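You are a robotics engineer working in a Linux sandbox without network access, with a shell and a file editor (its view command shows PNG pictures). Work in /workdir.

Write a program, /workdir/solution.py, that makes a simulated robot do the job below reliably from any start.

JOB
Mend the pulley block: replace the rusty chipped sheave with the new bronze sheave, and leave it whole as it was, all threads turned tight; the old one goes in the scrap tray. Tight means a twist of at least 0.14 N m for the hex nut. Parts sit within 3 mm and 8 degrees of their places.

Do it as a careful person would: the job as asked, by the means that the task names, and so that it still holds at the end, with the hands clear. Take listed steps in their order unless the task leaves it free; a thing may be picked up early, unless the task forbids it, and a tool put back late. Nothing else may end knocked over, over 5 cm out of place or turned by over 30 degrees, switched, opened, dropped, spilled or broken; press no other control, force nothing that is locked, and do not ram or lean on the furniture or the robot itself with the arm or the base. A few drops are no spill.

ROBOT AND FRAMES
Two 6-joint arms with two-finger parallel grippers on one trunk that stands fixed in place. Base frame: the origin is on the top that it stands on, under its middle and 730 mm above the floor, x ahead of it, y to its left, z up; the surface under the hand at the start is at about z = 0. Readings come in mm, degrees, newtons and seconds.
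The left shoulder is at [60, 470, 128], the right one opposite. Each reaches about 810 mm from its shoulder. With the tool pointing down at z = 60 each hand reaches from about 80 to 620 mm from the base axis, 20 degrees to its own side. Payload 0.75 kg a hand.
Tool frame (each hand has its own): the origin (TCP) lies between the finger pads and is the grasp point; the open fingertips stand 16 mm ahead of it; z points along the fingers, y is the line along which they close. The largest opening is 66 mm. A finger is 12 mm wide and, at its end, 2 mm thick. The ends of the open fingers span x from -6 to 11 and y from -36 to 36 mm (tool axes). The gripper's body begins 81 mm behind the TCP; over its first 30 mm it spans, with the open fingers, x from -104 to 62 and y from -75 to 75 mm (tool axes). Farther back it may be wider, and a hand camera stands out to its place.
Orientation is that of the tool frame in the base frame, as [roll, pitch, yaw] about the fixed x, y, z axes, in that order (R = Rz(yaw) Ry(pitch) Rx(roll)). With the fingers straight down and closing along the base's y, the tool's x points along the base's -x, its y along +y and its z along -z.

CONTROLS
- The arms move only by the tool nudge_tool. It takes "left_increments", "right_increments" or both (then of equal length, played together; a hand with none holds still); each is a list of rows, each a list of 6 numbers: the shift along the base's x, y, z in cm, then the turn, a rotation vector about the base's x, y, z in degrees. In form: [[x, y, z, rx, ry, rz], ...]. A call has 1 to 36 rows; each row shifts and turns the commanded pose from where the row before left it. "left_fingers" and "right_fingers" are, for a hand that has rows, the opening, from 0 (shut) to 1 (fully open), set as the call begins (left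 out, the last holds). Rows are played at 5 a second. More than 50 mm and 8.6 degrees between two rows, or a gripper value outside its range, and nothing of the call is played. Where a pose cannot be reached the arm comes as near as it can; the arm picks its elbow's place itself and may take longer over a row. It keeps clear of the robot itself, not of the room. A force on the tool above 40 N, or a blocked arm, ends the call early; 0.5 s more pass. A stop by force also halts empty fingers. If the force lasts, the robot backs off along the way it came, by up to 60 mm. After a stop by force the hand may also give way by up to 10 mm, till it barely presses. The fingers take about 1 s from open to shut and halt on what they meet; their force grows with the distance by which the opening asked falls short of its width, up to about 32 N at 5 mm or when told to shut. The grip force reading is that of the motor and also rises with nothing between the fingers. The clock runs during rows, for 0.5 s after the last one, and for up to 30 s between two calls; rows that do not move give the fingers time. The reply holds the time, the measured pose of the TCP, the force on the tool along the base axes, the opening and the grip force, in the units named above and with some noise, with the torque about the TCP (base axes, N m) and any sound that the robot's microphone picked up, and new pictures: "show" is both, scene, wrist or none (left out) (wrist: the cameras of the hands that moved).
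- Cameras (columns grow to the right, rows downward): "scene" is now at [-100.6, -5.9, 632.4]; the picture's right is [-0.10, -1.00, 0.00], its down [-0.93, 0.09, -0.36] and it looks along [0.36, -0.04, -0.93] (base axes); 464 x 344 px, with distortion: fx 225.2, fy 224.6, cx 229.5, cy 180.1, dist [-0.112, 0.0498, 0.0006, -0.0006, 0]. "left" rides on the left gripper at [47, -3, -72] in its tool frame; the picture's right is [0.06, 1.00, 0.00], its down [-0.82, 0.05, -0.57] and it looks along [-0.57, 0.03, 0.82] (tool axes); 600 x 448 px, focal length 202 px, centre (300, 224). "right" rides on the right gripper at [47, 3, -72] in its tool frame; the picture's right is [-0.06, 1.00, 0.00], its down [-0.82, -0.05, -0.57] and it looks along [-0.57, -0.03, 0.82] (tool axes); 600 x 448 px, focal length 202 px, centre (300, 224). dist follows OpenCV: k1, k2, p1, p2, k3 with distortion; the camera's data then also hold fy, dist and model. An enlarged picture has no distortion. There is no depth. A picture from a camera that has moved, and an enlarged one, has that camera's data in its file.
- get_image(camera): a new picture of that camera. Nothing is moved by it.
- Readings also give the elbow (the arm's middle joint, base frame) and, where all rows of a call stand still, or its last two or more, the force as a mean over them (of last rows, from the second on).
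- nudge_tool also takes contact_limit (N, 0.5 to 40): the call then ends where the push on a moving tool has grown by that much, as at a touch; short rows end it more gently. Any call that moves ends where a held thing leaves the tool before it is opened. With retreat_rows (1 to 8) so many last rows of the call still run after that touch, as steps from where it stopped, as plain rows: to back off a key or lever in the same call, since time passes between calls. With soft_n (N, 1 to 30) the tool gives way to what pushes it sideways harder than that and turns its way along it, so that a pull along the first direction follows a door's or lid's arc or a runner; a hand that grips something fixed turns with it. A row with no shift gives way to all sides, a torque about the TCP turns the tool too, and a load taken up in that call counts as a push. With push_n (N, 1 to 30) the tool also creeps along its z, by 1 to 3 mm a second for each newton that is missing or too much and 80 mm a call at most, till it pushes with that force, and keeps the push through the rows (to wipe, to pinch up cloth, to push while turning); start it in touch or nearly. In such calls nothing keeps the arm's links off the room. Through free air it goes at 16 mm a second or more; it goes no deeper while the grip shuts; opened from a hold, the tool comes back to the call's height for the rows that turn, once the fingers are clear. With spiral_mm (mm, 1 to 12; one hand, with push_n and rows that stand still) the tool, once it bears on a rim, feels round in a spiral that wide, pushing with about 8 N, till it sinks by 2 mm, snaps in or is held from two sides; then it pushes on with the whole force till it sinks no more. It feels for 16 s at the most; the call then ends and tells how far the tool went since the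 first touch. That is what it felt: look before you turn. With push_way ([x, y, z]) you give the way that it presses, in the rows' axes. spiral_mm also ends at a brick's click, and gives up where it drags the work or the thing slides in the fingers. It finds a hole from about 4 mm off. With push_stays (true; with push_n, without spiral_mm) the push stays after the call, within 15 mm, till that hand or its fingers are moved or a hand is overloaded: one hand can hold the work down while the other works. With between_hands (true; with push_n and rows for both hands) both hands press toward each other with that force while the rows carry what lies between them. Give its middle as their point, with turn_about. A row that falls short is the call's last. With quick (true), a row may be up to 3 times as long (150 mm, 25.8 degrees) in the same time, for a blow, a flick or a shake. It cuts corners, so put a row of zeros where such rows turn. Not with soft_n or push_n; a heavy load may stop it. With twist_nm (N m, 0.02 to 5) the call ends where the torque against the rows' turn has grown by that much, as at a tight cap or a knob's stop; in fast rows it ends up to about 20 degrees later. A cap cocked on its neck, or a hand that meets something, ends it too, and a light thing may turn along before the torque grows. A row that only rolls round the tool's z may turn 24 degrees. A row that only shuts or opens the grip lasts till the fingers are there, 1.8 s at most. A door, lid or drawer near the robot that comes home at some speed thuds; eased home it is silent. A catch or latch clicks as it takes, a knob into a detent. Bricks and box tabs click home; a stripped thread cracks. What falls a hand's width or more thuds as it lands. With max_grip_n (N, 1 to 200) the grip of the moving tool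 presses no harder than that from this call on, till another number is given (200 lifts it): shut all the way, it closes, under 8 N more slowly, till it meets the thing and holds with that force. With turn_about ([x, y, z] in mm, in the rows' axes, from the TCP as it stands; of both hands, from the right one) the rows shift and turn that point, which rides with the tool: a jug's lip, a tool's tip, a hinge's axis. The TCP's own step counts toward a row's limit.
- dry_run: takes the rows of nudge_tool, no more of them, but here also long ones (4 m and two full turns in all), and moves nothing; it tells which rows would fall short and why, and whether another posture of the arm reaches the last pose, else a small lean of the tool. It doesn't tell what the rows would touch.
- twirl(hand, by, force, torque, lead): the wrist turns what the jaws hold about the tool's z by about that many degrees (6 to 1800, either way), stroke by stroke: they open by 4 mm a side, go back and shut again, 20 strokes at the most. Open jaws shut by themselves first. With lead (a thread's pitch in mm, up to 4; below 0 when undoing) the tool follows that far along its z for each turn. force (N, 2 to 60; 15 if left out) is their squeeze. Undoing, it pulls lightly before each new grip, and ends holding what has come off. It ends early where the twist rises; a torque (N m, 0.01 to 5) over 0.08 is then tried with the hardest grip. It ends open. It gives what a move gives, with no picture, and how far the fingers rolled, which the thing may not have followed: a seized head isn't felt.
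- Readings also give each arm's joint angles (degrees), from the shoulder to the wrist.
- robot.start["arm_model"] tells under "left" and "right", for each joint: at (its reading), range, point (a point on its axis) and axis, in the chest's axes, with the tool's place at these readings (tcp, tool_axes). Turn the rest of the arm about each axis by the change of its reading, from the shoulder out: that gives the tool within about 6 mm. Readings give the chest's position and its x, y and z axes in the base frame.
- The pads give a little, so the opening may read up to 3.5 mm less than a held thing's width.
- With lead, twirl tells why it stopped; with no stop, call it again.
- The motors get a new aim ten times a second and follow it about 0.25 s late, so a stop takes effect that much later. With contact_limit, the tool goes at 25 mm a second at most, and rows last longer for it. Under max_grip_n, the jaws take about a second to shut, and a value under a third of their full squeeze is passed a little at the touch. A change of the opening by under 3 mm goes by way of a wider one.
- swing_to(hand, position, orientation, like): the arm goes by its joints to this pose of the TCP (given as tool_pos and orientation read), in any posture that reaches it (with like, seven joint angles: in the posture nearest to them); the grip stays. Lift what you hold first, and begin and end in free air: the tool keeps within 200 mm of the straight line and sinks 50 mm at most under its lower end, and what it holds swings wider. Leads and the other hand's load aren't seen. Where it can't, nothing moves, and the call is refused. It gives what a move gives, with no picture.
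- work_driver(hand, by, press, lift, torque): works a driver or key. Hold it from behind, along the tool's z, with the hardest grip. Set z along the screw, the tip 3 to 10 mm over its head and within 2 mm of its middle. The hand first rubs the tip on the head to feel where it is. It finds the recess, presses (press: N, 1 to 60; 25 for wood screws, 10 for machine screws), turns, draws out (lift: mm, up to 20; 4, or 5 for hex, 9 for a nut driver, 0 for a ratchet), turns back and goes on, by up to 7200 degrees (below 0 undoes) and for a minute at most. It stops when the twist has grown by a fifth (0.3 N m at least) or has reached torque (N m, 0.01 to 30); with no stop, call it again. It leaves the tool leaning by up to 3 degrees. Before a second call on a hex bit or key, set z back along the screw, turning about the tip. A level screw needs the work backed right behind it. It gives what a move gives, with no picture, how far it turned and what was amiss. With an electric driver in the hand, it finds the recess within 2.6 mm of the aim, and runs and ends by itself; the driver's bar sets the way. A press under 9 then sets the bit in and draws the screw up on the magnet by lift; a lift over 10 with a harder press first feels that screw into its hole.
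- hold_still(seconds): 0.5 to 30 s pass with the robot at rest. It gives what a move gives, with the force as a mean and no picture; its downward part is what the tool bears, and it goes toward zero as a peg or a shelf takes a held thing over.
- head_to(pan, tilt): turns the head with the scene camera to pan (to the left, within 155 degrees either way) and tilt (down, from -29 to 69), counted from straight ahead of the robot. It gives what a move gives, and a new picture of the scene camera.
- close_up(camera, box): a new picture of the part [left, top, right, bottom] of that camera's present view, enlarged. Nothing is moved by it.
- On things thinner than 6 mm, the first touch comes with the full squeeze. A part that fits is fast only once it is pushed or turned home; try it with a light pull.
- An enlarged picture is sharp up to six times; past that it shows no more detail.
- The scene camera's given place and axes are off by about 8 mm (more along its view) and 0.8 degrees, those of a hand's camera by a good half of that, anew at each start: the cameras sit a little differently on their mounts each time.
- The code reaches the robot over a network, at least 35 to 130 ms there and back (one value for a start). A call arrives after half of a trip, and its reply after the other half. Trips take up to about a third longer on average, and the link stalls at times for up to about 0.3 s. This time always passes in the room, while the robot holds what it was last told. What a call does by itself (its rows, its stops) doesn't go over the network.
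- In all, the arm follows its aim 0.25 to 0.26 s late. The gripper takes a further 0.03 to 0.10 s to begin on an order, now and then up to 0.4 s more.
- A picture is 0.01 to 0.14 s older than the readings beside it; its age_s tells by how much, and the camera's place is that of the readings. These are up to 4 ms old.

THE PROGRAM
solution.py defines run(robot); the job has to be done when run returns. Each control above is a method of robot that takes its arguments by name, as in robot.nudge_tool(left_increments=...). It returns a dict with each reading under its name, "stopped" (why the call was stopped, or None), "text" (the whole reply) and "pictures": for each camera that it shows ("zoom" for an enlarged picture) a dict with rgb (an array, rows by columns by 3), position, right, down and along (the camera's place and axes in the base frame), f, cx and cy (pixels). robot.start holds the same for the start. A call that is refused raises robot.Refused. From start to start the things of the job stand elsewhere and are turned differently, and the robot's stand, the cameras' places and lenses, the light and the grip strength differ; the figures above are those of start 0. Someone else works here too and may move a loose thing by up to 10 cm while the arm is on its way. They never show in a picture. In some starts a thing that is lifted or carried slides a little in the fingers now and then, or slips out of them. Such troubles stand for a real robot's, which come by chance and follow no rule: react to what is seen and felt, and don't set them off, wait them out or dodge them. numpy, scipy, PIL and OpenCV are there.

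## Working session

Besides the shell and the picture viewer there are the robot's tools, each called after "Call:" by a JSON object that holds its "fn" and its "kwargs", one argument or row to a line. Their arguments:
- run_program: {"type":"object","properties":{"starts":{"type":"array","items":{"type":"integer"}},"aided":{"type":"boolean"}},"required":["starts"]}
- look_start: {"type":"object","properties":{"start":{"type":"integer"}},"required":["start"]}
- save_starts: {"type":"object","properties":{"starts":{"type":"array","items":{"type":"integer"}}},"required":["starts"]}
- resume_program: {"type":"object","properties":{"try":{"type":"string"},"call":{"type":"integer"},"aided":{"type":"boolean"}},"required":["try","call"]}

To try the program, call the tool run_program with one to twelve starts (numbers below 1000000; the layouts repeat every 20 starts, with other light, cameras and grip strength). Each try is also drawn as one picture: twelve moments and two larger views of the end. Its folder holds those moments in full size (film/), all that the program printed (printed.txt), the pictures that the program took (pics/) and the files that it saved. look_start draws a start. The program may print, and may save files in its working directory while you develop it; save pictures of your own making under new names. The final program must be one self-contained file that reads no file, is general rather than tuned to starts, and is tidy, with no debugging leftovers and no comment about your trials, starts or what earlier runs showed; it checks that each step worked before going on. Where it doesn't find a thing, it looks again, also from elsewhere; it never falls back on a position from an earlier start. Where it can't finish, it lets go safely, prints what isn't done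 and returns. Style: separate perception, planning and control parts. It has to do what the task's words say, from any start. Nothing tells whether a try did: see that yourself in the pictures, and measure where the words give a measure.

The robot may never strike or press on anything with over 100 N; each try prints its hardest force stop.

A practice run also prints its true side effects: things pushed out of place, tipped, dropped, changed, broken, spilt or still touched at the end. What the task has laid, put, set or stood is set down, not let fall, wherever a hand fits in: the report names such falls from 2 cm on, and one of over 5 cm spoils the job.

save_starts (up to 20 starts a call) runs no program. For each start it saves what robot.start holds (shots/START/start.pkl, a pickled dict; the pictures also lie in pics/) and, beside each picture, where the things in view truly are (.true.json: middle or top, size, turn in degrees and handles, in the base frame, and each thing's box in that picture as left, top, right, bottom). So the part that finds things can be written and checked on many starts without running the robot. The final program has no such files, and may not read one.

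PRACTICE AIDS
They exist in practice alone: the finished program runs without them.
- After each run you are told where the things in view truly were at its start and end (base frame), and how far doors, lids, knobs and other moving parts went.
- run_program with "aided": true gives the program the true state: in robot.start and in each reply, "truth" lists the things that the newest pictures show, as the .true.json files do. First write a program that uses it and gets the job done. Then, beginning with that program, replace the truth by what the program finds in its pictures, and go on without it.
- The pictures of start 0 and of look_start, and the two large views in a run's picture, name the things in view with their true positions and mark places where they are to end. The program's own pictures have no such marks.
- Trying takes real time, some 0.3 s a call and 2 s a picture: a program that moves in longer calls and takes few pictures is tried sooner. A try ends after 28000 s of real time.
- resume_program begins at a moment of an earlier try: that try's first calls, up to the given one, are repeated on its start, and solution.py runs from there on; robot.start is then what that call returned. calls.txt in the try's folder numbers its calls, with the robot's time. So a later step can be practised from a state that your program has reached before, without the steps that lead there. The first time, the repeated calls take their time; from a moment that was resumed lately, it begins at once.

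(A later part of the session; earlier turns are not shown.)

```bash
cd /workdir && sed -n 1000,1500p solution.py
```

```text
        arm, angles = self.arm, self.arm.angles
        moved = np.abs(angles - self.last_angles)[:5].max() / (8 * DEG) + abs(arm.load - self.last_load)
        covariance = self.covariance + np.diag((self.ERROR_PLAY * (1 + min(4.0, moved))) ** 2)
        jacobian = np.c_[arm.chain.forward(angles)[1], np.eye(6, 3)][:3]
        spread = jacobian @ covariance @ jacobian.T
        found = coarse_search(view, shape, inverse(self.pose) @ guess, doubt, yaw_doubt, 2 * np.sqrt(spread[2, 2]),
                              finest=min(0.8, doubt / 7))
        start = guess @ level(found[:2, 3], heading(found))
        sink = -found[2, 3] * covariance @ jacobian.T @ np.linalg.inv(spread)[2]

        def part(values):
            return start @ level(values[9:11], values[11])

        def place(values):
            return inverse(arm.tool_at(angles, arm.errors + values[:9]) @ self.mount) @ part(values)

        prior = np.diag(np.r_[np.zeros(9), 30.0, 30.0, 3 * yaw_doubt + 1e-4] ** 2)
        prior[:9, :9] = covariance
        spans = (4.0, 3.0, 2.0) * bool(spread[2, 2] > 9) + (1.5, 1.0, 0.6, 0.6)
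        fit = Fit(view, shape, place, prior, np.r_[sink, 0, 0, 0], spans)
        if not fit.good:
            return None
        arm.errors = arm.errors + fit.values[:9]
        self.covariance, self.last_angles, self.last_load = fit.covariance[:9, :9], angles, arm.load
        return part(fit.values)

    @staticmethod
    def locate_fallen(view, shape, guess, doubt, yaw_doubt):
        """Pose of a part that may lean near guess, or None."""
        found, fit = fit_free(view, shape, guess, doubt, yaw_doubt)
        return found if fit.good else None

    def stud(self, guess):
        """Pose of the stud that stands near guess, or None."""
        view = self.look_at(box_around(raised(guess, STUD_TOP), 8, 8, 0))
        relative = inverse(view.camera) @ guess
        offsets = offset_grid(2.4, 0.2)
        scores = placement_scores(view, stud_outline(None), relative, offsets, 0.2)
        fits = [Fit(view, stud_outline, lambda values: relative @ level(values), np.eye(2) * 9, start, (0.4, 0.3))
                for start in peaks(offsets[:, :2, 3], scores / max(scores.max(), 1e-6), 0.7, 4)]
        fit = max(fits, key=lambda fit: fit.share, default=None)
        return view.camera @ fit.relative if fit and fit.good else None

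    def on_stud(self, seat, lift):
        """Pose of the nut that stands about lift above its seat, or None."""
        guess = raised(seat, lift)
        view = self.look_at(box_around(guess, 14, 14, 10))
        relative = inverse(view.camera) @ guess
        offsets = offset_grid(0.4, 0.4, np.arange(-30, 30, 4) * DEG, np.arange(-lift - 1, 10 - lift, 0.7))
        found = best_placement(view, nut_outline(inverse(relative)[:3, 3]), relative, offsets, 0.4)
        fit = Fit(view, nut_outline, lambda values: relative @ level(values[:2], values[3], values[2]),
                  np.diag([0.3, 0.3, 10.0, 1.0]) ** 2, np.r_[found[:3, 3], heading(found)], (0.8, 0.5, 0.3))
        return view.camera @ fit.relative if fit.good else None

    def in_hand(self, part, guess, doubt):
        """Pose, in the tool's frame, of a part that is held about as guess has it; or None."""
        view = self.look_at(part.surroundings(self.arm.tool @ guess, doubt + 2))
        found = guess @ coarse_search(view, part.outline, inverse(self.mount) @ guess, doubt, 0.0, doubt, finest=0.6)
        prior = np.diag([doubt, 1.0, doubt, 2 * DEG, doubt * DEG, 3 * DEG]) ** 2
        fit = max((Fit(view, part.outline, lambda values: inverse(self.mount) @ displaced(guess, values),
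                       prior, start, (doubt / 3, 2.0, 1.2, 0.8, 0.5, 0.4))
                   for start in (difference(found, guess), np.zeros(6), np.eye(6)[2] * 0.7 * doubt)),
                  key=lambda fit: fit.share)
        return displaced(guess, fit.values) if fit.good else None


# ======================================================================================
# Planning: which hand, which heading, which way, and where to lay things down
# ======================================================================================

MAST = np.zeros(2)  # the foot of the scene camera's mast
LOOK_HEIGHT = 88.0  # of the tool, for a first look from above; the fingers clear everything there
CARRY_LOW, CARRY_HIGH = 40.0, STUD_TOP + 13  # of a carried part's underside: over the table, and over the block
ROLL_LIMIT = 166 * DEG
LEAFLET_SLOPE = 2.7


def spare_reach(arm, places):
    """How much farther than to the farthest of these places the arm could work."""
    return min(arm.spare_reach(pointing_down(place, LOOK_HEIGHT, 0.0)) for place in places)


def nearest_hand(hands, places):
    return max(hands, key=lambda hand: spare_reach(hand.arm, places))


def clearance(arm, angles):
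    """How much nearer the gripper's body may come to the mast, whose foot is wider, or to the arm's own shoulder."""
    back, *others = apply(arm.chain.forward(angles)[0], [(-80, 0, -95), (0, 45, -95), (0, -45, -95), (18, 0, -95)])
    to_mast = [distance(point, MAST) - np.interp(point[2], (114, 140), (71, 56)) for point in others]
    return min(*to_mast, distance(back, MAST) - 56, distance(back, arm.chain.shoulder) - 105)


def awkwardness(arm, tool, roll=0.0):
    """How little room the gripper has at this pose, and how far its last joint is from roll."""
    angles = arm.angles_for(tool)
    if angles is None:
        return np.inf
    room = clearance(arm, angles)
    crowding = max(0.0, -room) + max(0.0, 15 - room) / 4
    return abs(angles[5] - roll) + crowding + 10 * (abs(angles[5]) > ROLL_LIMIT - 10 * DEG)


def handiest(arm, options, tool_for, roll=0.0, hindrance=lambda tool: 0.0):
    """The option whose tool pose is the least awkward."""
    return min(options, key=lambda option: awkwardness(arm, tool_for(option), roll) + hindrance(tool_for(option)))


def finger_hindrance(table, part, tool):
    """How much other things on the table are in the way of fingers that go round the part."""
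    beside = apply(tool, [(0, side * (part.width / 2 + 35), 0) for side in (-1, 1)])
    return np.clip(15 - table.room_at(beside), 0, 15).sum() / 4


def clash(scene, part, tool):
    """How much too near (mm) the gripper, open round the part, comes to the table or to what stands on it."""
    fingers = [(3, side * (part.opening / 2 + 1 + 0.4 * back), FINGERTIP - back)
               for side in (-1, 1) for back in (0, 10, 20, 35)]
    body = [(x, side * (42 + part.opening / 2), -75)
            for x in np.linspace(-104, 62, 6) for side in np.linspace(-1, 1, 5)]
    points = apply(tool, fingers + body + [(x, y, -125) for x in (0, 95) for y in (-40, 40)])
    in_leaflet = scene.table.at(scene.table.past_leaflet, points) + 25 - points[:, 2] / LEAFLET_SLOPE
    depth = max(0.0, -5 * points[:, 2].min(), in_leaflet.max())
    for thing in scene.others(part):
        x, y, z = apply(inverse(thing.pose), points).T
        for column_x, column_y, radius, top in thing.columns:
            depth = max(depth, np.minimum(radius + 20 - np.hypot(x - column_x, y - column_y), 3 * (top + 4 - z)).max())
    return depth


def plan_retrieval(scene, part, hands):
    """The hand that best gets at a fallen part, and its tool's pose in the part's frame."""
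    def cost(option):
        hand, grasp = option
        tool = part.pose @ grasp
        stretch = max(0.0, 25 - hand.arm.spare_reach(raised(backed(tool, 20), 20)))
        slopes = 15 * abs(tool[2, 1]) + 10 * tilt(grasp) + 8 * tilt(tool) ** 2
        effort = max(awkwardness(hand.arm, tool), awkwardness(hand.arm, flat @ grasp)) + 3 * (not hand.calibrated)
        return effort + clash(scene, part, tool) + stretch / 2 + slopes

    flat = level(part.pose[:3, 3], heading(part.pose), CARRY_LOW)
    grasps = [part.grasp(pose(), turn, pitch * DEG) for turn in np.arange(0, 2 * np.pi, part.period or 15 * DEG)
              for pitch in (0, -11, 11, -22, 22)]
    best = min(((hand, grasp) for hand in hands for grasp in grasps), key=cost)
    if cost(best) > 80:
        raise Trouble(f"no hand can get at the {part.name}")
    return best


def roll_range(arm, target):
    """The widest range over which the last joint can turn with the tool at target."""
    angles = arm.angles_for(pointing_down(target[:3, 3], target[2, 3], heading_for(arm, target[:3, 3], 0.0)))
    rolls = np.linspace(-ROLL_LIMIT, ROLL_LIMIT, 67)
    crowded = np.array([angles is not None and clearance(arm, np.r_[angles[:5], roll]) < 0 for roll in rolls])
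    ends = np.flatnonzero(np.r_[True, crowded, True])
    widest = np.diff(ends).argmax()
    return rolls[ends[widest]], rolls[ends[widest + 1] - 2]


def heading_for(arm, place, roll):
    """The tool's heading at this place when the last joint is at roll."""
    angles = arm.seed(pointing_down(place, 0.0, 0.0))
    return heading(arm.tool_at(np.r_[angles[:5], roll], arm.errors))


def within_reach(arm, target):
    """Target, drawn in toward the shoulder if the arm would be nearly stretched."""
    outward = unit(target[:2, 3] - arm.chain.shoulder[:2])
    return level(outward * min(0.0, arm.spare_reach(target) - 6)) @ target


def carry_height(part, place, block):
    """How high the part's underside must be at this place."""
    x, y, _ = apply(inverse(block.pose), (*place[:2], 0))
    return np.interp(np.hypot(max(0.0, abs(x) - STUD_X), y) - part.radius, (30, 60), (CARRY_HIGH, CARRY_LOW))


def route(arm, end):
    """Points on the tool's way to end: straight, but round the mast and the shoulder, and within reach."""
    start = arm.tool[:3, 3]
    points = np.linspace(start, end, int(distance(start, end) / 15) + 2)
    for post, berth in (MAST, 150.0), (arm.chain.shoulder[:2], 250.0):
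        near_ends = [distance(tip, post) + np.linalg.norm(points - tip, axis=1) / 2 for tip in (start, end)]
        outward = points[:, :2] - post
        spread = np.maximum(1.0, np.minimum(berth, np.minimum(*near_ends)) / np.linalg.norm(outward, axis=1))
        points[:, :2] = post + outward * spread[:, None]
    return points


def free_spot(scene, part, near, yaw, arms):
    """A pose on the bare table, close to near and handy for these arms, to lay the part down at."""
    spots = TableMap.CELLS[::4, ::4].reshape(-1, 2)
    footprint = spots[:, None] + apply(level((0, 0), yaw), [(0, 0, 0), *part.holes])[:, :2]
    room = scene.table.room_at(footprint)
    for other in scene.others(part):
        beyond = np.abs((footprint - other.pose[:2, 3]) @ other.pose[:2, :2]) - other.corners.max(0)
        room = np.minimum(room, np.linalg.norm(np.maximum(beyond, 0), axis=-1))
    margin = room.min(1) - part.corners[:, 1].max()
    shortfall = np.maximum(0, 45 - margin) + 5 * np.maximum(0, 28 - margin)
    shortfall += 3 * np.maximum(0, 160 - np.linalg.norm(spots - MAST, axis=1)) + np.maximum(0, 100 - spots[:, 0])
    for arm in arms:
        reach = np.linalg.norm(spots - arm.chain.shoulder[:2], axis=1)
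        shortfall += np.maximum(0, reach - 500) / 5 + 4 * np.maximum(0, reach - 555) + np.maximum(0, 300 - reach)
    return level(spots[np.argmin(np.linalg.norm(spots - near[:2], axis=1) + 10 * shortfall)], yaw)


# ======================================================================================
# Control: one arm with soft, sticky joints and readings that are a little off
# ======================================================================================

FULL_OPENING = 66.0
STILL = [0.0] * 6


class Link:
    """The robot, and its newest readings."""

    def __init__(self, robot):
        self.robot = robot
        self.start = self.readings = robot.start

    def call(self, control, **arguments):
        try:
            reply = getattr(self.robot, control)(**arguments)
        except self.robot.Refused as refusal:
            raise Trouble(f"{control} was refused: {refusal}") from refusal
        if "clock" in reply:
            self.readings = reply
        return reply


class Arm:
    """Moves one tool to true poses. The errors of its readings are kept up to date by its HandCamera."""

    SAG = np.array([0, 0.003, 0.0012, 0, 0, 0]) * DEG  # per mm of the tool's lever about the joint
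    GIVE = np.array([0, 0.00022, 0.00025, 0, 0, 0]) * DEG  # the same, per newton of load
    BAND = np.array([0.12, 0.35, 0.25, 0.17, 0.28, 0.15]) * DEG
    SCATTER = np.array([0.09, 0.15, 0.18, 0.13, 0.15, 0.15]) * DEG
    RUN_UP = np.array([0.4, 0.5, 0.6, 0.6, 0.6, 0.6]) * DEG

    def __init__(self, link, side):
        self.link, self.side = link, side
        self.chain = Chain(link.readings, side)
        self.errors = np.zeros(9)  # of the six joints' readings, and of the shoulder's place
        self.load = 0.0  # weight in the hand, N
        self.extra_sag = np.zeros(6)
        self.command = None  # the joint command in force, where it is known

    def reading(self, name):
        return np.array(self.link.readings[f"{self.side}_{name}"], float)

    @property
    def opening(self):
        return float(self.reading("gripper_width"))

    @property
    def angles(self):
        """Joint readings, refined by the finer reading of the tool's pose."""
        coarse = self.chain.angles_of(self.reading("joint angles"))
        rotation = Rotation.from_euler("xyz", self.reading("orientation"), degrees=True).as_matrix()
        frame, jacobian = self.chain.forward(coarse)
        weights = np.r_[[1 / 0.1] * 3, [1 / (0.05 * DEG)] * 3]
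        system = np.vstack([jacobian * weights[:, None], np.eye(6) / (0.04 * DEG)])
        misses = np.r_[difference(pose(self.reading("tool_pos"), rotation), frame) * weights, np.zeros(6)]
        return coarse + np.linalg.lstsq(system, misses, rcond=None)[0]

    def tool_at(self, angles, errors):
        return pose(errors[6:]) @ self.chain.forward(angles + errors[:6])[0]

    @property
    def tool(self):
        """Best knowledge of the tool's true pose."""
        return self.tool_at(self.angles, self.errors)

    def shift_frame(self, shift):
        """Shifts the arm's idea of where it stands toward the scene camera's, within reason. Returns that move."""
        before = self.errors[6:8].copy()
        self.errors[6:8] = np.clip(before + shift, -35, 35)
        return level(self.errors[6:8] - before)

    def angles_for(self, target):
        """Joint readings that put the tool truly at target, or None where it is out of reach."""
        angles = self.chain.solve(pose(-self.errors[6:]) @ target, self.seed(target))
        if angles is None:
            return None
        angles -= self.errors[:6]
        angles[5] = wrap(angles[5])
        return angles if self.chain.allows(angles) else None

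    def spare_reach(self, target):
        return self.chain.spare_reach(pose(-self.errors[6:]) @ target)

    def seed(self, target):
        """An elbow-up posture that faces target with the tool's x heading as target's does."""
        reach = target[:3, 3] - self.chain.shoulder
        rest = self.chain.tool[:3, 3] - self.chain.shoulder
        swing = wrap(np.arctan2(reach[1], reach[0]) - np.arctan2(rest[1], rest[0]))
        angles = np.array([self.chain.rest[0] + swing * self.chain.axes[0, 2], 20 * DEG, 80 * DEG, 0, 80 * DEG, 0])
        frame, jacobian = self.chain.forward(angles)
        angles[5] = wrap(heading(target) - heading(frame)) * np.sign(jacobian[5, 5])
        return angles

    def nudge(self, rows, **options):
        if "opening" in options:
            options[f"{self.side}_fingers"] = float(np.clip(options.pop("opening") / FULL_OPENING, 0, 1))
        return self.link.call("nudge_tool", **{f"{self.side}_increments": [list(map(float, row)) for row in rows]},
                              **options)

    def path_to(self, target, via, step):
        """Joint readings along the way through the points via to target, a row apart."""
        start = self.tool
        corners = np.array([start[:3, 3], *via, target[:3, 3]])
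        lengths = np.cumsum(np.r_[0, np.linalg.norm(np.diff(corners, axis=0), axis=1)])
        lean = shortest_turn(start[:3, 2], target[:3, 2])
        least = heading((exp_rot(lean) @ start[:3, :3]).T @ target[:3, :3])
        for roll in least, least - np.copysign(2 * np.pi, least):  # the long way round, if the wrist needs it
            count = int(np.ceil(max(lengths[-1] / step, np.hypot(np.linalg.norm(lean), roll) / (7 * DEG), 1e-3)))
            path = [self.angles]
            for share in np.arange(1, count + 1) / count:
                position = [np.interp(share * lengths[-1], lengths, values) for values in corners.T]
                rotation = exp_rot(share * lean) @ start[:3, :3] @ exp_rot(share * roll * UP)
                angles = self.chain.solve(pose(position - self.errors[6:], rotation), path[-1] + self.errors[:6])
                if angles is not None:
                    path.append(angles - self.errors[:6])
            if angles is not None and self.chain.allows(path[-1]):
        raise Trouble(f"the {self.side} arm cannot reach {np.round(target[:3, 3])}")

    def rows_through(self, commands):
        frames = [self.chain.forward(command)[0] for command in commands]
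        rows = []
        for before, after in zip(frames, frames[1:]):
            row = difference(after, before) / np.r_[[10.0] * 3, [DEG] * 3]
            parts = int(max(np.linalg.norm(row[:3]) / 4.9, np.linalg.norm(row[3:]) / 8.5)) + 1
            rows += [row / parts] * parts
        return rows

    def sag(self, angles):
        """How far beyond each joint its command must lie to just bear the weight."""
        levers = self.chain.forward(angles)[1][2]
        return levers * (self.SAG + self.load * self.GIVE) + self.extra_sag

    def band(self, angles):
        """How far each joint stops short of its command by friction."""
        return self.BAND + (0.53 * self.SAG + 0.4 * self.load * self.GIVE) * np.abs(self.chain.forward(angles)[1][2])

    def synchronise(self):
        """Gives the arm a known command where it stands."""
        angles = self.angles
        self.command = angles + self.sag(angles)
        frame = self.chain.forward(self.command)[0]
        self.link.call("swing_to", hand=self.side, position=frame[:3, 3].tolist(),
                       orientation=Rotation.from_matrix(frame[:3, :3]).as_euler("xyz", degrees=True).tolist(),
                       like=self.reading("joint angles").tolist())

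    def send(self, rows, command, **options):
        """Plays rows that end at this joint command. Tells whether all of them were played."""
        for first in range(0, len(rows), 36):
            reply = self.nudge(rows[first:first + 36], **options)
            played = not reply["stopped"] and "out of reach" not in reply["text"]
            if not played:
                self.synchronise()
                break
        else:
            self.command = command
        if self.load and self.opening < 16:
            raise Trouble(f"the part has slipped out of the {self.side} hand")
        return played

    def play(self, aims, **options):
        """Sends the joints' aims (sag not included), a row apart. Tells whether all of them were played."""
        commands = [aim + self.sag(aim) for aim in aims]
        return self.send(self.rows_through([self.command] + commands), commands[-1], **options)

    def learn_sag(self, goal, gain):
        """Takes a share of what the joints missed in free air into their sag."""
        miss = np.clip(self.angles - goal, -0.8 * DEG, 0.8 * DEG)
        self.extra_sag = np.clip(self.extra_sag - gain * miss, -2.5 * DEG, 2.5 * DEG)

    def move(self, target, step=35.0, via=(), free=True, **options):
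        """Goes to target, leading each joint by its friction. Tells whether it got there unstopped."""
        path = self.path_to(target, via, step)
        ahead = np.array([path[min(row + 2, len(path) - 1)] - path[max(row - 1, 0)] for row in range(len(path))])
        senses = np.sign(ahead) * (np.ptp(path, axis=0) > 0.08 * DEG)
        aims = [angles + sense * self.band(angles) for angles, sense in zip(path, senses)]
        done = self.play(aims + [aims[-1], path[-1]], **options)
        if done and free:
            self.learn_sag(path[-1], 0.4)
        return done

    def give(self, force):
        """By how much (mm) the tool must be sent beyond what it touches to press on it with about this force."""
        return force * (distance(self.tool[:3, 3], self.chain.shoulder) / 430) ** 2

    def sink(self, depth, press=False):
        """Lowers the tool a little by the shoulder alone, so that the other joints stay where they stick."""
        angles = self.angles
        shoulder = np.eye(6)[1] / -self.chain.forward(angles)[1][2, 1]
        lead = np.sign(shoulder * depth) * self.band(angles)
        aims = [angles + lead + shoulder * way for way in np.linspace(0, depth, int(abs(depth) / 1.5) + 2)]
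        return self.play(aims + [aims[-1], aims[-1] - lead * (not press)])

    def above(self, target, height):
        """The pose from which sinking by height ends at target."""
        way = self.chain.forward(self.angles)[1][:, 1]
        return displaced(target, way * height / way[2])

    def relax(self):
        """Ends any pressing."""
        return self.play([self.angles])

    def fingertip_miss(self, target):
        return difference(target @ pose(UP * FINGERTIP), self.tool @ pose(UP * FINGERTIP))

    def trim(self, target, tolerance):
        """One fine step toward target, by those few joints that promise the best result.

        A stuck joint cannot creep, so each of them backs off a little and slides up to its place.
        """
        angles = self.angles
        frame, jacobian = self.chain.forward(angles)
        jacobian[:3] += np.cross(jacobian[3:].T, frame[:3, 2] * FINGERTIP).T
        miss, jacobian = self.fingertip_miss(target) / tolerance, jacobian / tolerance[:, None]
        best = np.inf, None
        for choice in range(1 if np.hypot(*miss[3:5]) < 1 else 63, 64):
            used = (choice >> np.arange(6)) & 1 == 1
            change = np.zeros(6)
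            change[used] = np.linalg.lstsq(jacobian[:, used], miss, rcond=None)[0]
            cost = ((miss - jacobian @ change) ** 2).sum() + 0.4 * ((jacobian * self.SCATTER)[:, used] ** 2).sum()
            best = min(best, (cost, change), key=lambda pair: pair[0])
        change = best[1]
        sense = np.where(np.abs(change) > self.RUN_UP, np.sign(change), change != 0)
        goal, lead = angles + change, sense * self.band(angles)
        run_up = np.where(np.abs(change) > self.RUN_UP, angles + lead, goal - sense * 1.6 * self.RUN_UP - lead)
        if not self.play([run_up, run_up, goal + lead - sense * self.RUN_UP, goal + lead, goal + lead, goal]):
            raise Trouble(f"the {self.side} hand was stopped short of its place")
        self.learn_sag(goal, 0.55)

    def settle(self, target, across, along, lean=1.5 * DEG):
        """Trims until the fingertips are this near to where they are at target; less near, the longer it takes."""
        tolerance = np.array([across, across, along, lean, lean, lean])
        for trims in range(12):
            miss = self.fingertip_miss(target) / tolerance
            if max(np.hypot(*miss[:2]), abs(miss[2]), np.hypot(*miss[3:5]), abs(miss[5])) < max(1.0, 0.5 + trims / 5):
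                return
            self.trim(target, tolerance)
        raise Trouble(f"the {self.side} hand does not get to its place")

    def roll(self, turn, rise=0.0, step=23.5 * DEG, **options):
        """Turns the last joint alone, after raising the command by rise. Tells whether it went unstopped."""
        count = max(1, int(np.ceil(abs(turn) / step)))
        frame, jacobian = self.chain.forward(self.command)
        rows = [np.r_[UP * rise / 10, 0, 0, 0]] * bool(rise)
        rows += [np.r_[0, 0, 0, jacobian[3:, 5] * turn / count / DEG]] * count
        command = self.chain.solve(raised(frame, rise), self.command)
        if command is None:
            raise Trouble(f"the {self.side} arm is at the end of its reach")
        return self.send(rows, command + turn * np.eye(6)[5], **options)

    def set_fingers(self, opening, **options):
        self.nudge([STILL], opening=opening, **options)
        return self.opening


class Hand:
    """An arm with its camera: takes parts, lays them down, fits them on the block and turns nuts."""

    TIGHT = 0.17  # N m beyond the wrist's own friction; the job asks for 0.14

    def __init__(self, link, side, scene):
        self.arm = Arm(link, side)
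        self.camera = HandCamera(link, self.arm)
        self.scene, self.block = scene, scene.block
        self.calibrated = False
        self.held, self.grip = None, None  # a part, and its pose in the tool's frame
        self.rest = np.array([300.0, np.sign(self.arm.chain.shoulder[1]) * 390, 220.0])

    @property
    def held_pose(self):
        return self.arm.tool @ self.grip

    # -- moving and looking --

    def move(self, target, step=35.0, **options):
        if not self.arm.move(target, step, **options) or np.linalg.norm(difference(target, self.arm.tool)[:3]) > 25:
            raise Trouble(f"the {self.arm.side} arm was stopped on its way")

    def travel(self, target, **options):
        """Goes to target over everything on the table; with a part, no higher than is needed."""
        points = route(self.arm, target[:3, 3])
        if self.held:
            points[:, 2] = [self.grip[2, 3] + carry_height(self.held, point, self.block) for point in points]
            self.rise(points[0, 2] - 5, 5.0)
        self.move(target, 25.0 if self.held else 40.0, via=points, **options)

    def rise(self, height, step=12.0):
        """Goes straight up until the tool is at this height."""
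        tool = self.arm.tool
        if tool[2, 3] < height - 2:
            self.move(within_reach(self.arm, raised(tool, height - tool[2, 3])), step, free=False)
```

```bash
cd /workdir && sed -n 1500,1820p solution.py
```

```text
    def park(self):
        """Takes the empty hand out of the other's way and out of the scene camera's view."""
        if distance(self.arm.tool[:3, 3], self.rest) > 40:
            self.rise(LOOK_HEIGHT - 8)
            roll = np.clip(self.arm.angles[5], -160 * DEG, 160 * DEG)
            self.travel(pointing_down(self.rest, self.rest[2], heading_for(self.arm, self.rest, roll)))

    def search(self, thing):
        """Looks for the thing from a few places above the table. Tells whether it was found."""
        places = [(x, np.sign(self.rest[1]) * 130) for x in (170, 330)]
        if thing.pose is not None and distance(thing.pose[:3, 3], self.arm.chain.shoulder) < 600:
            places.insert(0, np.clip(thing.pose[:2, 3], (170, -250), (420, 250)))
        found = False
        while places and not found:
            self.travel(within_reach(self.arm, pointing_down(places.pop(0), 170.0, 0.0)), opening=FULL_OPENING)
            found = self.scene.search(self.camera, self.camera.picture(), thing, self.camera.pose[:2, 3])
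        self.park()
        return found

    def look(self, thing, doubt=4.0):
        """Looks for the thing near its known pose, past whatever is held, and updates that pose."""
        for span in doubt, doubt + 25:
            view = self.camera.look_at(thing.surroundings(thing.pose, span + 4))
            if self.held:
                view.hide_behind(self.held.hull(self.held_pose))
            yaw_doubt = min(15 * DEG, span * DEG) if thing.radius > 20 else np.pi
            locate = self.camera.locate_fallen if thing.fallen else self.camera.locate
            found = locate(view, thing.outline, thing.pose, span, min(yaw_doubt, thing.period / 2))
            if found is not None:
                thing.pose = found
                return
        self.calibrated &= thing is not self.block
        raise Trouble(f"the {thing.name} is not where it was")

    def calibrate(self, thing):
        """Learns how far the camera's mount and the arm's readings are off, from several views of a thing."""
        def viewpoint(turn, step=(0, 0)):
            above = pointing_down(thing.pose[:3, 3], LOOK_HEIGHT + 5, heading(expected) + turn)
            return within_reach(self.arm, above @ level(step))

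        expected, sightings = thing.pose, []
        turn = handiest(self.arm, (0.0, np.pi), viewpoint)
        self.travel(viewpoint(turn), opening=FULL_OPENING)
        self.camera.refine_mount()
        self.camera.doubt_errors()
        self.look(thing, 35.0)
        self.camera.doubt_errors()
        for step in rectangle(30, 22):
            self.move(viewpoint(turn, step))
            self.look(thing, 10.0)
            sightings.append((self.arm.angles, apply(inverse(self.arm.tool), thing.pose[:3, 3])))
        self.camera.reconcile(sightings)
        self.arm.shift_frame(expected[:2, 3] - apply(self.arm.tool, sightings[-1][1])[:2])
        thing.pose, self.calibrated = expected, True

    def approach(self, part, yaw):
        """Brings the empty hand from its rest to above the part, and finds the part with its own camera."""
        thing = self.block if part.mounted else part
        if not self.calibrated:
            self.calibrate(self.block if spare_reach(self.arm, [self.block.pose[:3, 3]]) > 20 else thing)
        target = within_reach(self.arm, pointing_down(self.block.place_of(part)[:3, 3], LOOK_HEIGHT, yaw))
        angles = self.arm.angles_for(target)
        if angles is not None and abs(angles[5] - self.arm.command[5]) > 90 * DEG:
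            self.arm.roll(angles[5] - self.arm.command[5])
        self.travel(target, opening=FULL_OPENING)
        expected = thing.pose
        self.look(thing, 18.0)
        if distance(expected[:3, 3], thing.pose[:3, 3]) > 25:  # more than the cameras can disagree by
            self.calibrated = False
            raise Trouble(f"the {thing.name} has moved")
        thing.pose = self.arm.shift_frame(expected[:2, 3] - thing.pose[:2, 3]) @ thing.pose

    def hover(self, part, yaw):
        """Goes from above the part to just over it, and looks again."""
        target = raised(part.grasp(self.block.place_of(part), yaw), part.hover_height)
        self.move(target, 12.0, via=[(*target[:2, 3], max(target[2, 3], LOOK_HEIGHT - 8))], opening=part.opening)
        self.look(self.block if part.mounted else part)

    def straddle(self, part, yaw):
        """Lowers the open fingers to either side of the part."""
        target = part.grasp(self.block.place_of(part), yaw)
        overhead = raised(target, self.arm.tool[2, 3] - target[2, 3])
        self.arm.settle(overhead, (part.opening - part.width) / 4, 4.0, 3 * DEG)
        self.move(target, 5.0)
        self.look(self.block if part.mounted else part)
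        self.arm.settle(part.grasp(self.block.place_of(part), yaw), part.grip_play, 0.8)

    # -- taking and laying down --

    def shut_on(self, part):
        if abs(self.arm.set_fingers(0) - part.width) > 3.2:
            self.arm.set_fingers(max(part.opening, self.arm.opening + 8))
            raise Trouble(f"the fingers did not shut on the {part.name}")

    def hold(self, part, place):
        """Notes that the part at place is now in the fingers, which have centred it and squared it up."""
        relative = inverse(self.arm.tool) @ place
        turn = wrap(heading(inverse(relative)), np.pi if isinstance(part, Cheek) else 2 * np.pi)
        self.grip = relative @ level((0, 0), turn)
        self.grip[1, 3] = 0.0
        self.held, self.arm.load, part.pose = part, part.weight, place

    def feels_part(self):
        return abs(self.arm.opening - self.held.width) < 5

    def sees_part(self):
        """Measures how the part sits in the fingers. Tells whether it was seen there."""
        for doubt in 4.0, 13.0:
            grip = self.camera.in_hand(self.held, self.grip, doubt)
            if grip is not None:
                self.grip = grip
                return True
        return False

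    def check_grip(self):
        """Makes sure that the part is still well between the fingers."""
        part = self.held
        if not (self.feels_part() and self.sees_part()) or self.grip[2, 3] - FINGERTIP > part.grip_height + 4.0:
            raise Trouble(f"the {part.name} has slid in the fingers")

    def take(self, part):
        """Lifts a part off the table or off the block."""
        place = self.block.place_of(part)
        turns = (0.0, np.pi) if part.mounted else np.arange(0, 2 * np.pi, 30 * DEG)
        turn = handiest(self.arm, turns, lambda turn: part.grasp(place, heading(place) + turn),
                        hindrance=lambda tool: finger_hindrance(self.scene.table, part, tool))
        yaw = heading(part.grasp(place, heading(place) + turn))
        self.approach(part, yaw)
        self.hover(part, yaw)
        self.straddle(part, yaw)
        self.shut_on(part)
        self.hold(part, self.block.place_of(part))
        self.lift()

    def lift(self):
        """Raises the part just gripped until it is clear of everything."""
        part = self.held
        self.rise(self.grip[2, 3] + carry_height(part, part.pose[:3, 3], self.block), 4.0 if part.mounted else 10.0)
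        if part.mounted and self.held_pose[2, 3] < STUD_TOP + 4:
            raise Trouble(f"the {part.name} does not come off")
        part.mounted = False
        self.check_grip()

    def retrieve(self, part, grasp):
        """Lifts a fallen part, with the tool at grasp in the part's frame, and holds it level."""
        arm = self.arm
        viewpoint = within_reach(arm, raised(backed(part.pose @ grasp, 50), 35))
        self.travel(within_reach(arm, pointing_down(viewpoint[:3, 3], viewpoint[2, 3] + 20, heading(viewpoint))),
                    opening=FULL_OPENING)
        if not self.calibrated:
            self.camera.refine_mount()
        self.move(viewpoint)
        self.look(part, 20.0)
        self.move(within_reach(arm, backed(part.pose @ grasp, 45)), 12.0, opening=part.opening)
        for way, play in (part.hover_height, 2.0), (0.0, 1.0):
            self.move(backed(part.pose @ grasp, way + 1), 5.0)
            self.look(part)
            arm.settle(backed(part.pose @ grasp, way), 1.3 * play, play, 3 * DEG)
        self.shut_on(part)
        self.hold(part, part.pose)
        height = max(carry_height(part, part.pose[:3, 3], self.block), part.pose[2, 3] + 15)
        self.rise(arm.tool[2, 3] + height - part.pose[2, 3], 4.0)
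        flat = level(part.pose[:3, 3], heading(self.held_pose), height)
        self.move(within_reach(arm, flat @ inverse(self.grip)))
        self.check_grip()

    def let_go(self, surely_flat=True):
        """Opens the fingers where the part now rests, and leaves it."""
        part, place = self.held, self.held_pose
        self.held, self.arm.load = None, 0.0
        part.pose, part.fallen = level(place[:3, 3], heading(place)), False
        if not surely_flat:
            part.lose()
        self.withdraw()

    def withdraw(self):
        """Ends any pressing, opens the fingers a little and takes them straight up."""
        self.arm.relax()
        self.arm.set_fingers(max(self.arm.opening + 12, 30))
        self.rise(LOOK_HEIGHT - 8)

    def set_down(self, place):
        """Lowers the held part onto the surface at place, until it bears on it."""
        self.move(raised(place, 5.0) @ inverse(self.grip), 10.0)
        for _ in range(4):
            height = self.arm.tool[2, 3]
            depth = max(0.0, self.held_pose[2, 3] - place[2, 3]) + 4.5
            self.arm.sink(depth)
            if height - self.arm.tool[2, 3] < depth - 2.5:
                break

    def carry(self, place):
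        """Carries the held part to above place."""
        height = carry_height(self.held, place[:3, 3], self.block) - place[2, 3]
        self.travel(within_reach(self.arm, raised(place, height) @ inverse(self.grip)))

    def lay_down(self, spot):
        if self.held.period < np.pi and tilt(self.grip) < 5 * DEG:
            spot = level(spot[:3, 3], heading_for(self.arm, spot[:3, 3], np.clip(self.arm.angles[5], -2.5, 2.5)))
        self.carry(spot)
        surely_flat = self.sees_part()
        self.set_down(spot)
        self.let_go(surely_flat)

    def lay_in(self, tray):
        def place(turn):
            return tray.pose @ level((0, 0), turn, TRAY_FLOOR)

        turn = handiest(self.arm, np.arange(45, 360, 90) * DEG, lambda turn: place(turn) @ inverse(self.grip),
                        self.arm.angles[5])
        self.carry(place(turn))
        self.check_grip()
        seen, found = self.camera.examine(tray, tray.pose, 20.0, 10 * DEG, self.held.hull(self.held_pose))
        if seen < 0.6 or distance(found[:3, 3], tray.pose[:3, 3]) > 30:
            raise Trouble(f"the {tray.name} is not where it was")
        tray.pose = level((found[:2, 3] + tray.pose[:2, 3]) / 2, heading(tray.pose))  # both cameras count alike
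        self.set_down(place(turn))
        self.let_go()

    # -- fitting parts on the block --

    def tool_over_seat(self, turn, height):
        """The tool's pose that holds the part level over its seat, its underside at this height."""
        return self.block.pose @ level(self.held.seat[:3, 3], turn, height) @ inverse(self.grip)

    def look_past_held(self):
        """Refreshes the block's pose with the part over it. The cheek hides all but the stud under its hole."""
        if not isinstance(self.held, Cheek):
            self.look(self.block)
            return
        end = np.sign(apply(inverse(self.block.pose), self.camera.pose[:3, 3])[0])
        stud = self.camera.stud(self.block.pose @ level((end * STUD_X, 0)))
        if stud is not None:
            self.block.pose = stud @ level((-end * STUD_X, 0))

    def look_from_beside(self, turn):
        """Finds the block from a place where the held part does not hide its posts."""
        part, over = self.held, self.tool_over_seat(turn, CARRY_HIGH)
        beside = max((over @ pose(step) for step in part.steps_aside),
                     key=lambda tool: min(self.arm.spare_reach(tool), distance(tool[:3, 3], MAST) - 120))
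        self.travel(within_reach(self.arm, beside))
        self.check_grip()
        self.look(self.block, 15.0)
        if isinstance(part, Nut):  # the block's pose is now the cheek's, which has some play on the studs
            stud = self.camera.stud(self.block.pose @ level(part.seat[:3, 3]))
            if stud is not None:
                part.seat = raised(inverse(self.block.pose) @ stud, NUT_SEAT)

    def line_up(self, turn):
        """Holds the part a few mm over the posts with its holes in line with them. Returns the gap."""
        part, arm = self.held, self.arm
        self.look_from_beside(turn)
        if isinstance(part, Cheek):
            self.move(within_reach(arm, self.tool_over_seat(turn, CARRY_HIGH)), 15.0)
        target = arm.above(self.tool_over_seat(turn, part.entry), 4.5)
        self.move(target, 5.0, via=[(*target[:2, 3], arm.tool[2, 3] - 3)])
        tolerance = np.r_[0.3, 0.3, 1.5, 1.3 * DEG, 1.3 * DEG, (0.4 if len(part.holes) > 1 else 2.0) * DEG]
        for trims in range(11):
            self.look_past_held()
            entry = self.tool_over_seat(turn, part.entry)
            gap = arm.tool[2, 3] - entry[2, 3]
            miss = max(map(distance, apply(arm.above(entry, gap) @ self.grip, part.holes),
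                           apply(self.held_pose, part.holes)))
            if miss < 0.5 + 0.05 * trims and gap < 7.5 and tilt(self.held_pose) < 2 * DEG:
                return gap
            arm.trim(arm.above(entry, np.clip(gap, 3.5, 5.0)), tolerance)
        raise Trouble(f"the {part.name} could not be lined up")

    def start_on_posts(self, roll=0.0):
        """Puts the held part over the tips of its posts. Returns its turn on the seat."""
        part = self.held
        turn = handiest(self.arm, part.turns_on_seat, lambda turn: self.tool_over_seat(turn, part.entry), roll)
        for _ in range(4):
            self.arm.sink(self.line_up(turn) + 5.5, press=True)
            if self.held_pose[2, 3] < part.entry - 1.0:
                return turn
            self.rise(self.grip[2, 3] + CARRY_HIGH, 5.0)
        self.calibrated = False
        raise Trouble(f"the {part.name} does not go on")

    def slide_on(self):
        """Slides the held sheave or cheek down to its seat and lets go."""
        part, turn = self.held, self.start_on_posts()
        for allowed in 2.0, 4.0, 6.0:  # mm; the part may have slid down in the fingers
            self.arm.move(self.tool_over_seat(turn, part.seat[2, 3] - 2), 2.5, free=False)
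            if self.held_pose[2, 3] < part.seat[2, 3] + allowed:
                part.mounted = True
                return self.let_go()
            self.arm.load = 0.0
            self.sees_part()
        raise Trouble(f"the {part.name} sticks above its seat")

    # -- turning nuts --

    def measure_nut(self, nut):
        """Sees how high the mounted nut stands, and how it is turned."""
        found = self.camera.on_stud(self.block.place_of(nut), nut.lift)
        if found is None:
            self.calibrated = False
            raise Trouble(f"the {nut.name} is not seen on its stud")
        nut.lift = float(np.clip(found[2, 3] - NUT_SEAT, 0.0, nut.THREAD))
        nut.seat = level(nut.seat[:3, 3], heading(found) - heading(self.block.pose), NUT_SEAT)

    def reach_for_nut(self, nut, sense):
        """Puts the open fingers round a mounted nut, with the wrist ready to turn in this sense."""
        place = self.block.place_of(nut)
        low, high = roll_range(self.arm, nut.grasp(place, 0.0))
        yaw = heading_for(self.arm, place[:3, 3], (low if sense > 0 else high) + sense * 36 * DEG)
        self.approach(nut, yaw)
        self.hover(nut, yaw)
        self.measure_nut(nut)
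        self.straddle(nut, yaw)

    def stroke(self, nut, end, step=23.5 * DEG, **options):
        """Turns the gripped nut until the wrist is at end, following the thread. Tells whether it got there."""
        start, height, lift = self.arm.angles[5], nut.grip_height, nut.lift
        nut.lift = min(nut.THREAD, lift - (end - start) / (2 * np.pi) * nut.PITCH)
        done = self.arm.roll(end - self.arm.command[5], nut.grip_height - height, step, **options)
        nut.lift = min(nut.THREAD, lift - (self.arm.angles[5] - start) / (2 * np.pi) * nut.PITCH)
        return done
```

```bash
cd /workdir && sed -n 1820,2100p solution.py
```

```text
        return done

    def regrip(self, nut, end, recentre):
        """Opens, turns the wrist by whole flats toward end and shuts on the nut again."""
        arm = self.arm
        arm.set_fingers(22)
        if abs(end - arm.command[5]) >= nut.period:
            arm.roll(np.trunc((end - arm.command[5]) / nut.period) * nut.period)
        if recentre or abs(arm.tool[2, 3] - FINGERTIP - NUT_SEAT - nut.grip_height) > nut.height_play:
            self.recentre(nut)
        self.shut_on(nut)

    def recentre(self, nut):
        """Looks at the nut between the open fingers and sets them square round it."""
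        arm = self.arm
        self.look(self.block)
        self.measure_nut(nut)
        target = nut.grasp(self.block.place_of(nut), heading(arm.tool))
        miss = arm.fingertip_miss(target)
        if abs(miss[5]) > 3 * DEG:
            beyond = abs(arm.command[5] - miss[5]) > ROLL_LIMIT
            arm.roll(-miss[5] + beyond * np.sign(miss[5]) * nut.period)
        if np.hypot(*miss[:2]) > 1.3 or abs(miss[2]) > nut.height_play:
            arm.set_fingers(nut.opening)
            target = pointing_down(target[:3, 3], target[2, 3], heading(arm.tool))
            arm.settle(target, 0.8, 0.9 * nut.height_play, 2 * DEG)

    def comes_away(self):
        """Tries the gripped nut with a light pull."""
        height, pull = self.arm.tool[2, 3], self.arm.give(6.0) + 2
        self.arm.sink(-pull, press=True)
        if self.arm.tool[2, 3] < height + pull / 2:
            self.arm.relax()
            return False
        return True

    def unscrew(self, nut):
        """Turns a nut off its stud and lifts it."""
        arm = self.arm
        self.reach_for_nut(nut, -1)
        low, high = roll_range(arm, arm.tool)
        self.shut_on(nut)
        self.stroke(nut, arm.command[5] - 12 * DEG, 3 * DEG)
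        remaining = (nut.THREAD + 0.7 - nut.lift) / nut.PITCH * 2 * np.pi
        for count in range(24):
            remaining -= arm.command[5] - low
            place, height = self.block.place_of(nut), arm.tool[2, 3]
            if not self.stroke(nut, low):
                break
            lifted_off = remaining < 2 * np.pi and arm.tool[2, 3] > height + 2.2
            if (remaining < 0 or lifted_off) and self.comes_away():
                self.hold(nut, raised(place, arm.tool[2, 3] - height))
                return self.lift()
            self.regrip(nut, high, count % 3 == 0 or remaining < high - low)
        raise Trouble(f"the {nut.name} does not come off")

    def start_nut(self):
        """Sets the held nut on its stud and gives it its first turn."""
        nut = self.held
        self.start_on_posts(-100 * DEG)
        nut.mounted, nut.lift, self.held = True, nut.THREAD, None
        self.stroke(nut, roll_range(self.arm, self.arm.tool)[1], 15 * DEG, twist_nm=0.12)
        self.arm.relax()

    def run_down(self, nut, end):
        """One stroke down the thread: fast while the nut is well above the cheek. Tells whether it ran freely."""
        free_run = (nut.lift - 1.2) / nut.PITCH * 2 * np.pi
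        if free_run > 20 * DEG:
            return self.stroke(nut, min(end, self.arm.command[5] + free_run), twist_nm=0.12)
        return self.stroke(nut, end, 4.5 * DEG, twist_nm=0.075)

    def pull_round(self, nut):
        """A short turn of the seated nut, bearing down so that the block stays put. Tells whether the twist got high.

        The twist either ends the turn or, in a weak grip, forces the fingers apart.
        """
        arm, width = self.arm, self.arm.opening
        arm.sink(arm.give(8.0), press=True)
        stopped = not self.stroke(nut, arm.command[5] + 20 * DEG, 5 * DEG, twist_nm=self.TIGHT)
        hard = stopped or arm.opening > width + 0.6
        if not stopped:
            arm.relax()
        return hard

    def tighten(self, nut, low, high):
        """Pulls the seated nut round until it has twice taken the twist and hardly yields. Tells whether it did."""
        def grip_afresh():
            self.regrip(nut, low if self.arm.command[5] > high - 30 * DEG else self.arm.command[5], True)
            return heading(nut.seat)

        hard_pulls, turn = 0, grip_afresh()
        for _ in range(5):
            if nut.lift > 2.5:
                break
            hard = self.pull_round(nut)
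            before, turn = turn, grip_afresh()
            hard_pulls, yielded = hard_pulls + hard, abs(wrap(turn - before, nut.period))
            if hard_pulls >= 2 and yielded < 5 * DEG:
                return True
            if not hard and yielded > 14 * DEG:
                break
        return False

    def screw_down(self, nut):
        """Runs the gripped nut down its thread and tightens it."""
        low, high = roll_range(self.arm, self.arm.tool)
        stops = 0
        for count in range(36):
            if self.arm.command[5] > high - 30 * DEG:
                self.regrip(nut, low, count % 3 == 0 or nut.lift < 3)
            stops = 0 if self.run_down(nut, high) else stops + 1
            if stops and nut.lift < 2 and self.tighten(nut, low, high):
                return self.withdraw()
            if stops > 3:
                break
        raise Trouble(f"the {nut.name} does not come down tight")


# ======================================================================================
# The job
# ======================================================================================

class Job:
    """The steps of the repair. Each starts from a fresh look at the table, and is repeated if it fails."""

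    ATTEMPTS = 8

    def __init__(self, robot):
        self.link = Link(robot)
        self.scene = Scene(self.link)
        self.block = self.scene.block
        self.hands = [Hand(self.link, side, self.scene) for side in ("left", "right")]

    def steps(self):
        scene = self.scene
        return ([(f"take off the {part.name}", self.take_off, part) for part in (*scene.nuts, scene.cheek)]
                + [(f"put the {scene.old.name} in the {scene.tray.name}", self.scrap, scene.old)]
                + [(f"put on the {part.name}", self.put_on, part) for part in (scene.new, scene.cheek)]
                + [(f"screw the {nut.name} tight", self.screw_on, nut) for nut in scene.nuts]
                + [("look over the finished work", self.scrap, scene.old)])

    def find(self, *things):
        """Finds these things anew; those that the head does not see, with the hands' cameras."""
        for thing in self.scene.survey([thing for thing in things if not thing.mounted]):
            hands = self.hands
            if thing.pose is not None:
                hands = sorted(hands, key=lambda hand: distance(hand.arm.chain.shoulder, thing.pose[:3, 3]))
            if not any(hand.search(thing) for hand in hands):
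                raise Trouble(f"the {thing.name} is nowhere to be seen")

    def lay_aside(self, hand, hands):
        """Lays the part in hand on a free spot that is handy for these hands."""
        place = hand.held_pose
        hand.lay_down(free_spot(self.scene, hand.held, place[:3, 3], heading(place), [other.arm for other in hands]))

    def fetch(self, part, goal):
        """Gets the part into a hand that reaches goal, if need be by way of the other hand and the table."""
        places = [self.block.place_of(part)[:3, 3], goal[:3, 3]]
        hand = nearest_hand(self.hands, places)
        giver, taker = (nearest_hand(self.hands, [place]) for place in places)
        if spare_reach(hand.arm, places) < 22 and giver is not taker:
            giver.take(part)
            self.lay_aside(giver, self.hands)
            giver.park()
            self.find(self.block, part)
            hand = taker
        hand.take(part)
        return hand

    def retrieve(self, part):
        """Lays a fallen part flat on a free spot, unless it lies where it belongs."""
        self.find(part)
        if part is self.scene.old and self.scene.tray.holds(part):
            part.pose, part.fallen = level(part.pose[:3, 3]), False
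        else:
            hand, grasp = plan_retrieval(self.scene, part, self.hands)
            hand.retrieve(part, grasp)
            self.lay_aside(hand, [hand])
            hand.park()

    def take_off(self, part):
        self.find(self.block, part)
        if part.mounted:
            hand = nearest_hand(self.hands, [self.block.place_of(part)[:3, 3]])
            hand.unscrew(part) if isinstance(part, Nut) else hand.take(part)
            self.lay_aside(hand, [hand])

    def scrap(self, part):
        tray = self.scene.tray
        self.find(self.block, part, tray)
        if not tray.holds(part):
            self.fetch(part, tray.pose).lay_in(tray)
            self.park()
            self.find(self.block, part, tray)
        if not tray.holds(part):
            raise Trouble(f"the {part.name} is not in the {tray.name}")

    def put_on(self, part):
        self.find(self.block, part)
        if not part.mounted:
            self.fetch(part, self.block.pose).slide_on()

    def screw_on(self, nut):
        self.find(self.block, nut)
        seat = self.block.pose @ nut.seat
        hand = nearest_hand(self.hands, [seat[:3, 3]])
        if not nut.mounted:
            hand = self.fetch(nut, seat)
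            hand.start_nut()
        elif nut.lift > 4:  # its thread has not taken well
            hand.unscrew(nut)
            hand.start_nut()
        else:
            hand.reach_for_nut(nut, 1)
            hand.shut_on(nut)
        hand.screw_down(nut)

    def park(self):
        for hand in self.hands:
            hand.park()

    def clear_hands(self):
        """Lays down whatever is still held, and takes both hands away."""
        for hand in self.hands:
            if hand.arm.command is None:
                hand.arm.synchronise()
            if hand.held and (hand.held.mounted or hand.arm.opening < 0.7 * hand.held.width):
                hand.let_go(hand.feels_part())
            elif hand.held:
                self.lay_aside(hand, [hand])
            elif hand.arm.tool[2, 3] < LOOK_HEIGHT - 12 or hand.arm.opening < 20:
                hand.withdraw()
        self.park()

    def attempt(self, name, step, part):
        """Tells whether the step could be done."""
        for failures in range(self.ATTEMPTS):
            try:
                self.clear_hands()
                for loose in self.scene.loose_parts():
                    if loose.fallen:
                        self.retrieve(loose)
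                step(part)
                return True
            except Trouble as trouble:
                print(f"While trying to {name}: {trouble}.")
                if failures:
                    self.doubt(part)
        return False

    def doubt(self, part):
        """Stops trusting what was learnt of the arms, and of how a loose part lies."""
        for hand in self.hands:
            hand.calibrated = False
        if not part.mounted:
            part.lose()

    def give_up(self, steps):
        """Lets go safely, and tells what is left to do."""
        for _ in range(3):
            try:
                self.clear_hands()
                break
            except Trouble as trouble:
                print(f"While letting go: {trouble}.")
        print("Not done: " + "; ".join(name for name, _, _ in steps) + ".")

    def run(self):
        steps = self.steps()
        while steps and self.attempt(*steps[0]):
            steps.pop(0)
        if steps:
            self.give_up(steps)
        else:
            print("The pulley block is mended.")


def run(robot):
    Job(robot).run()
```

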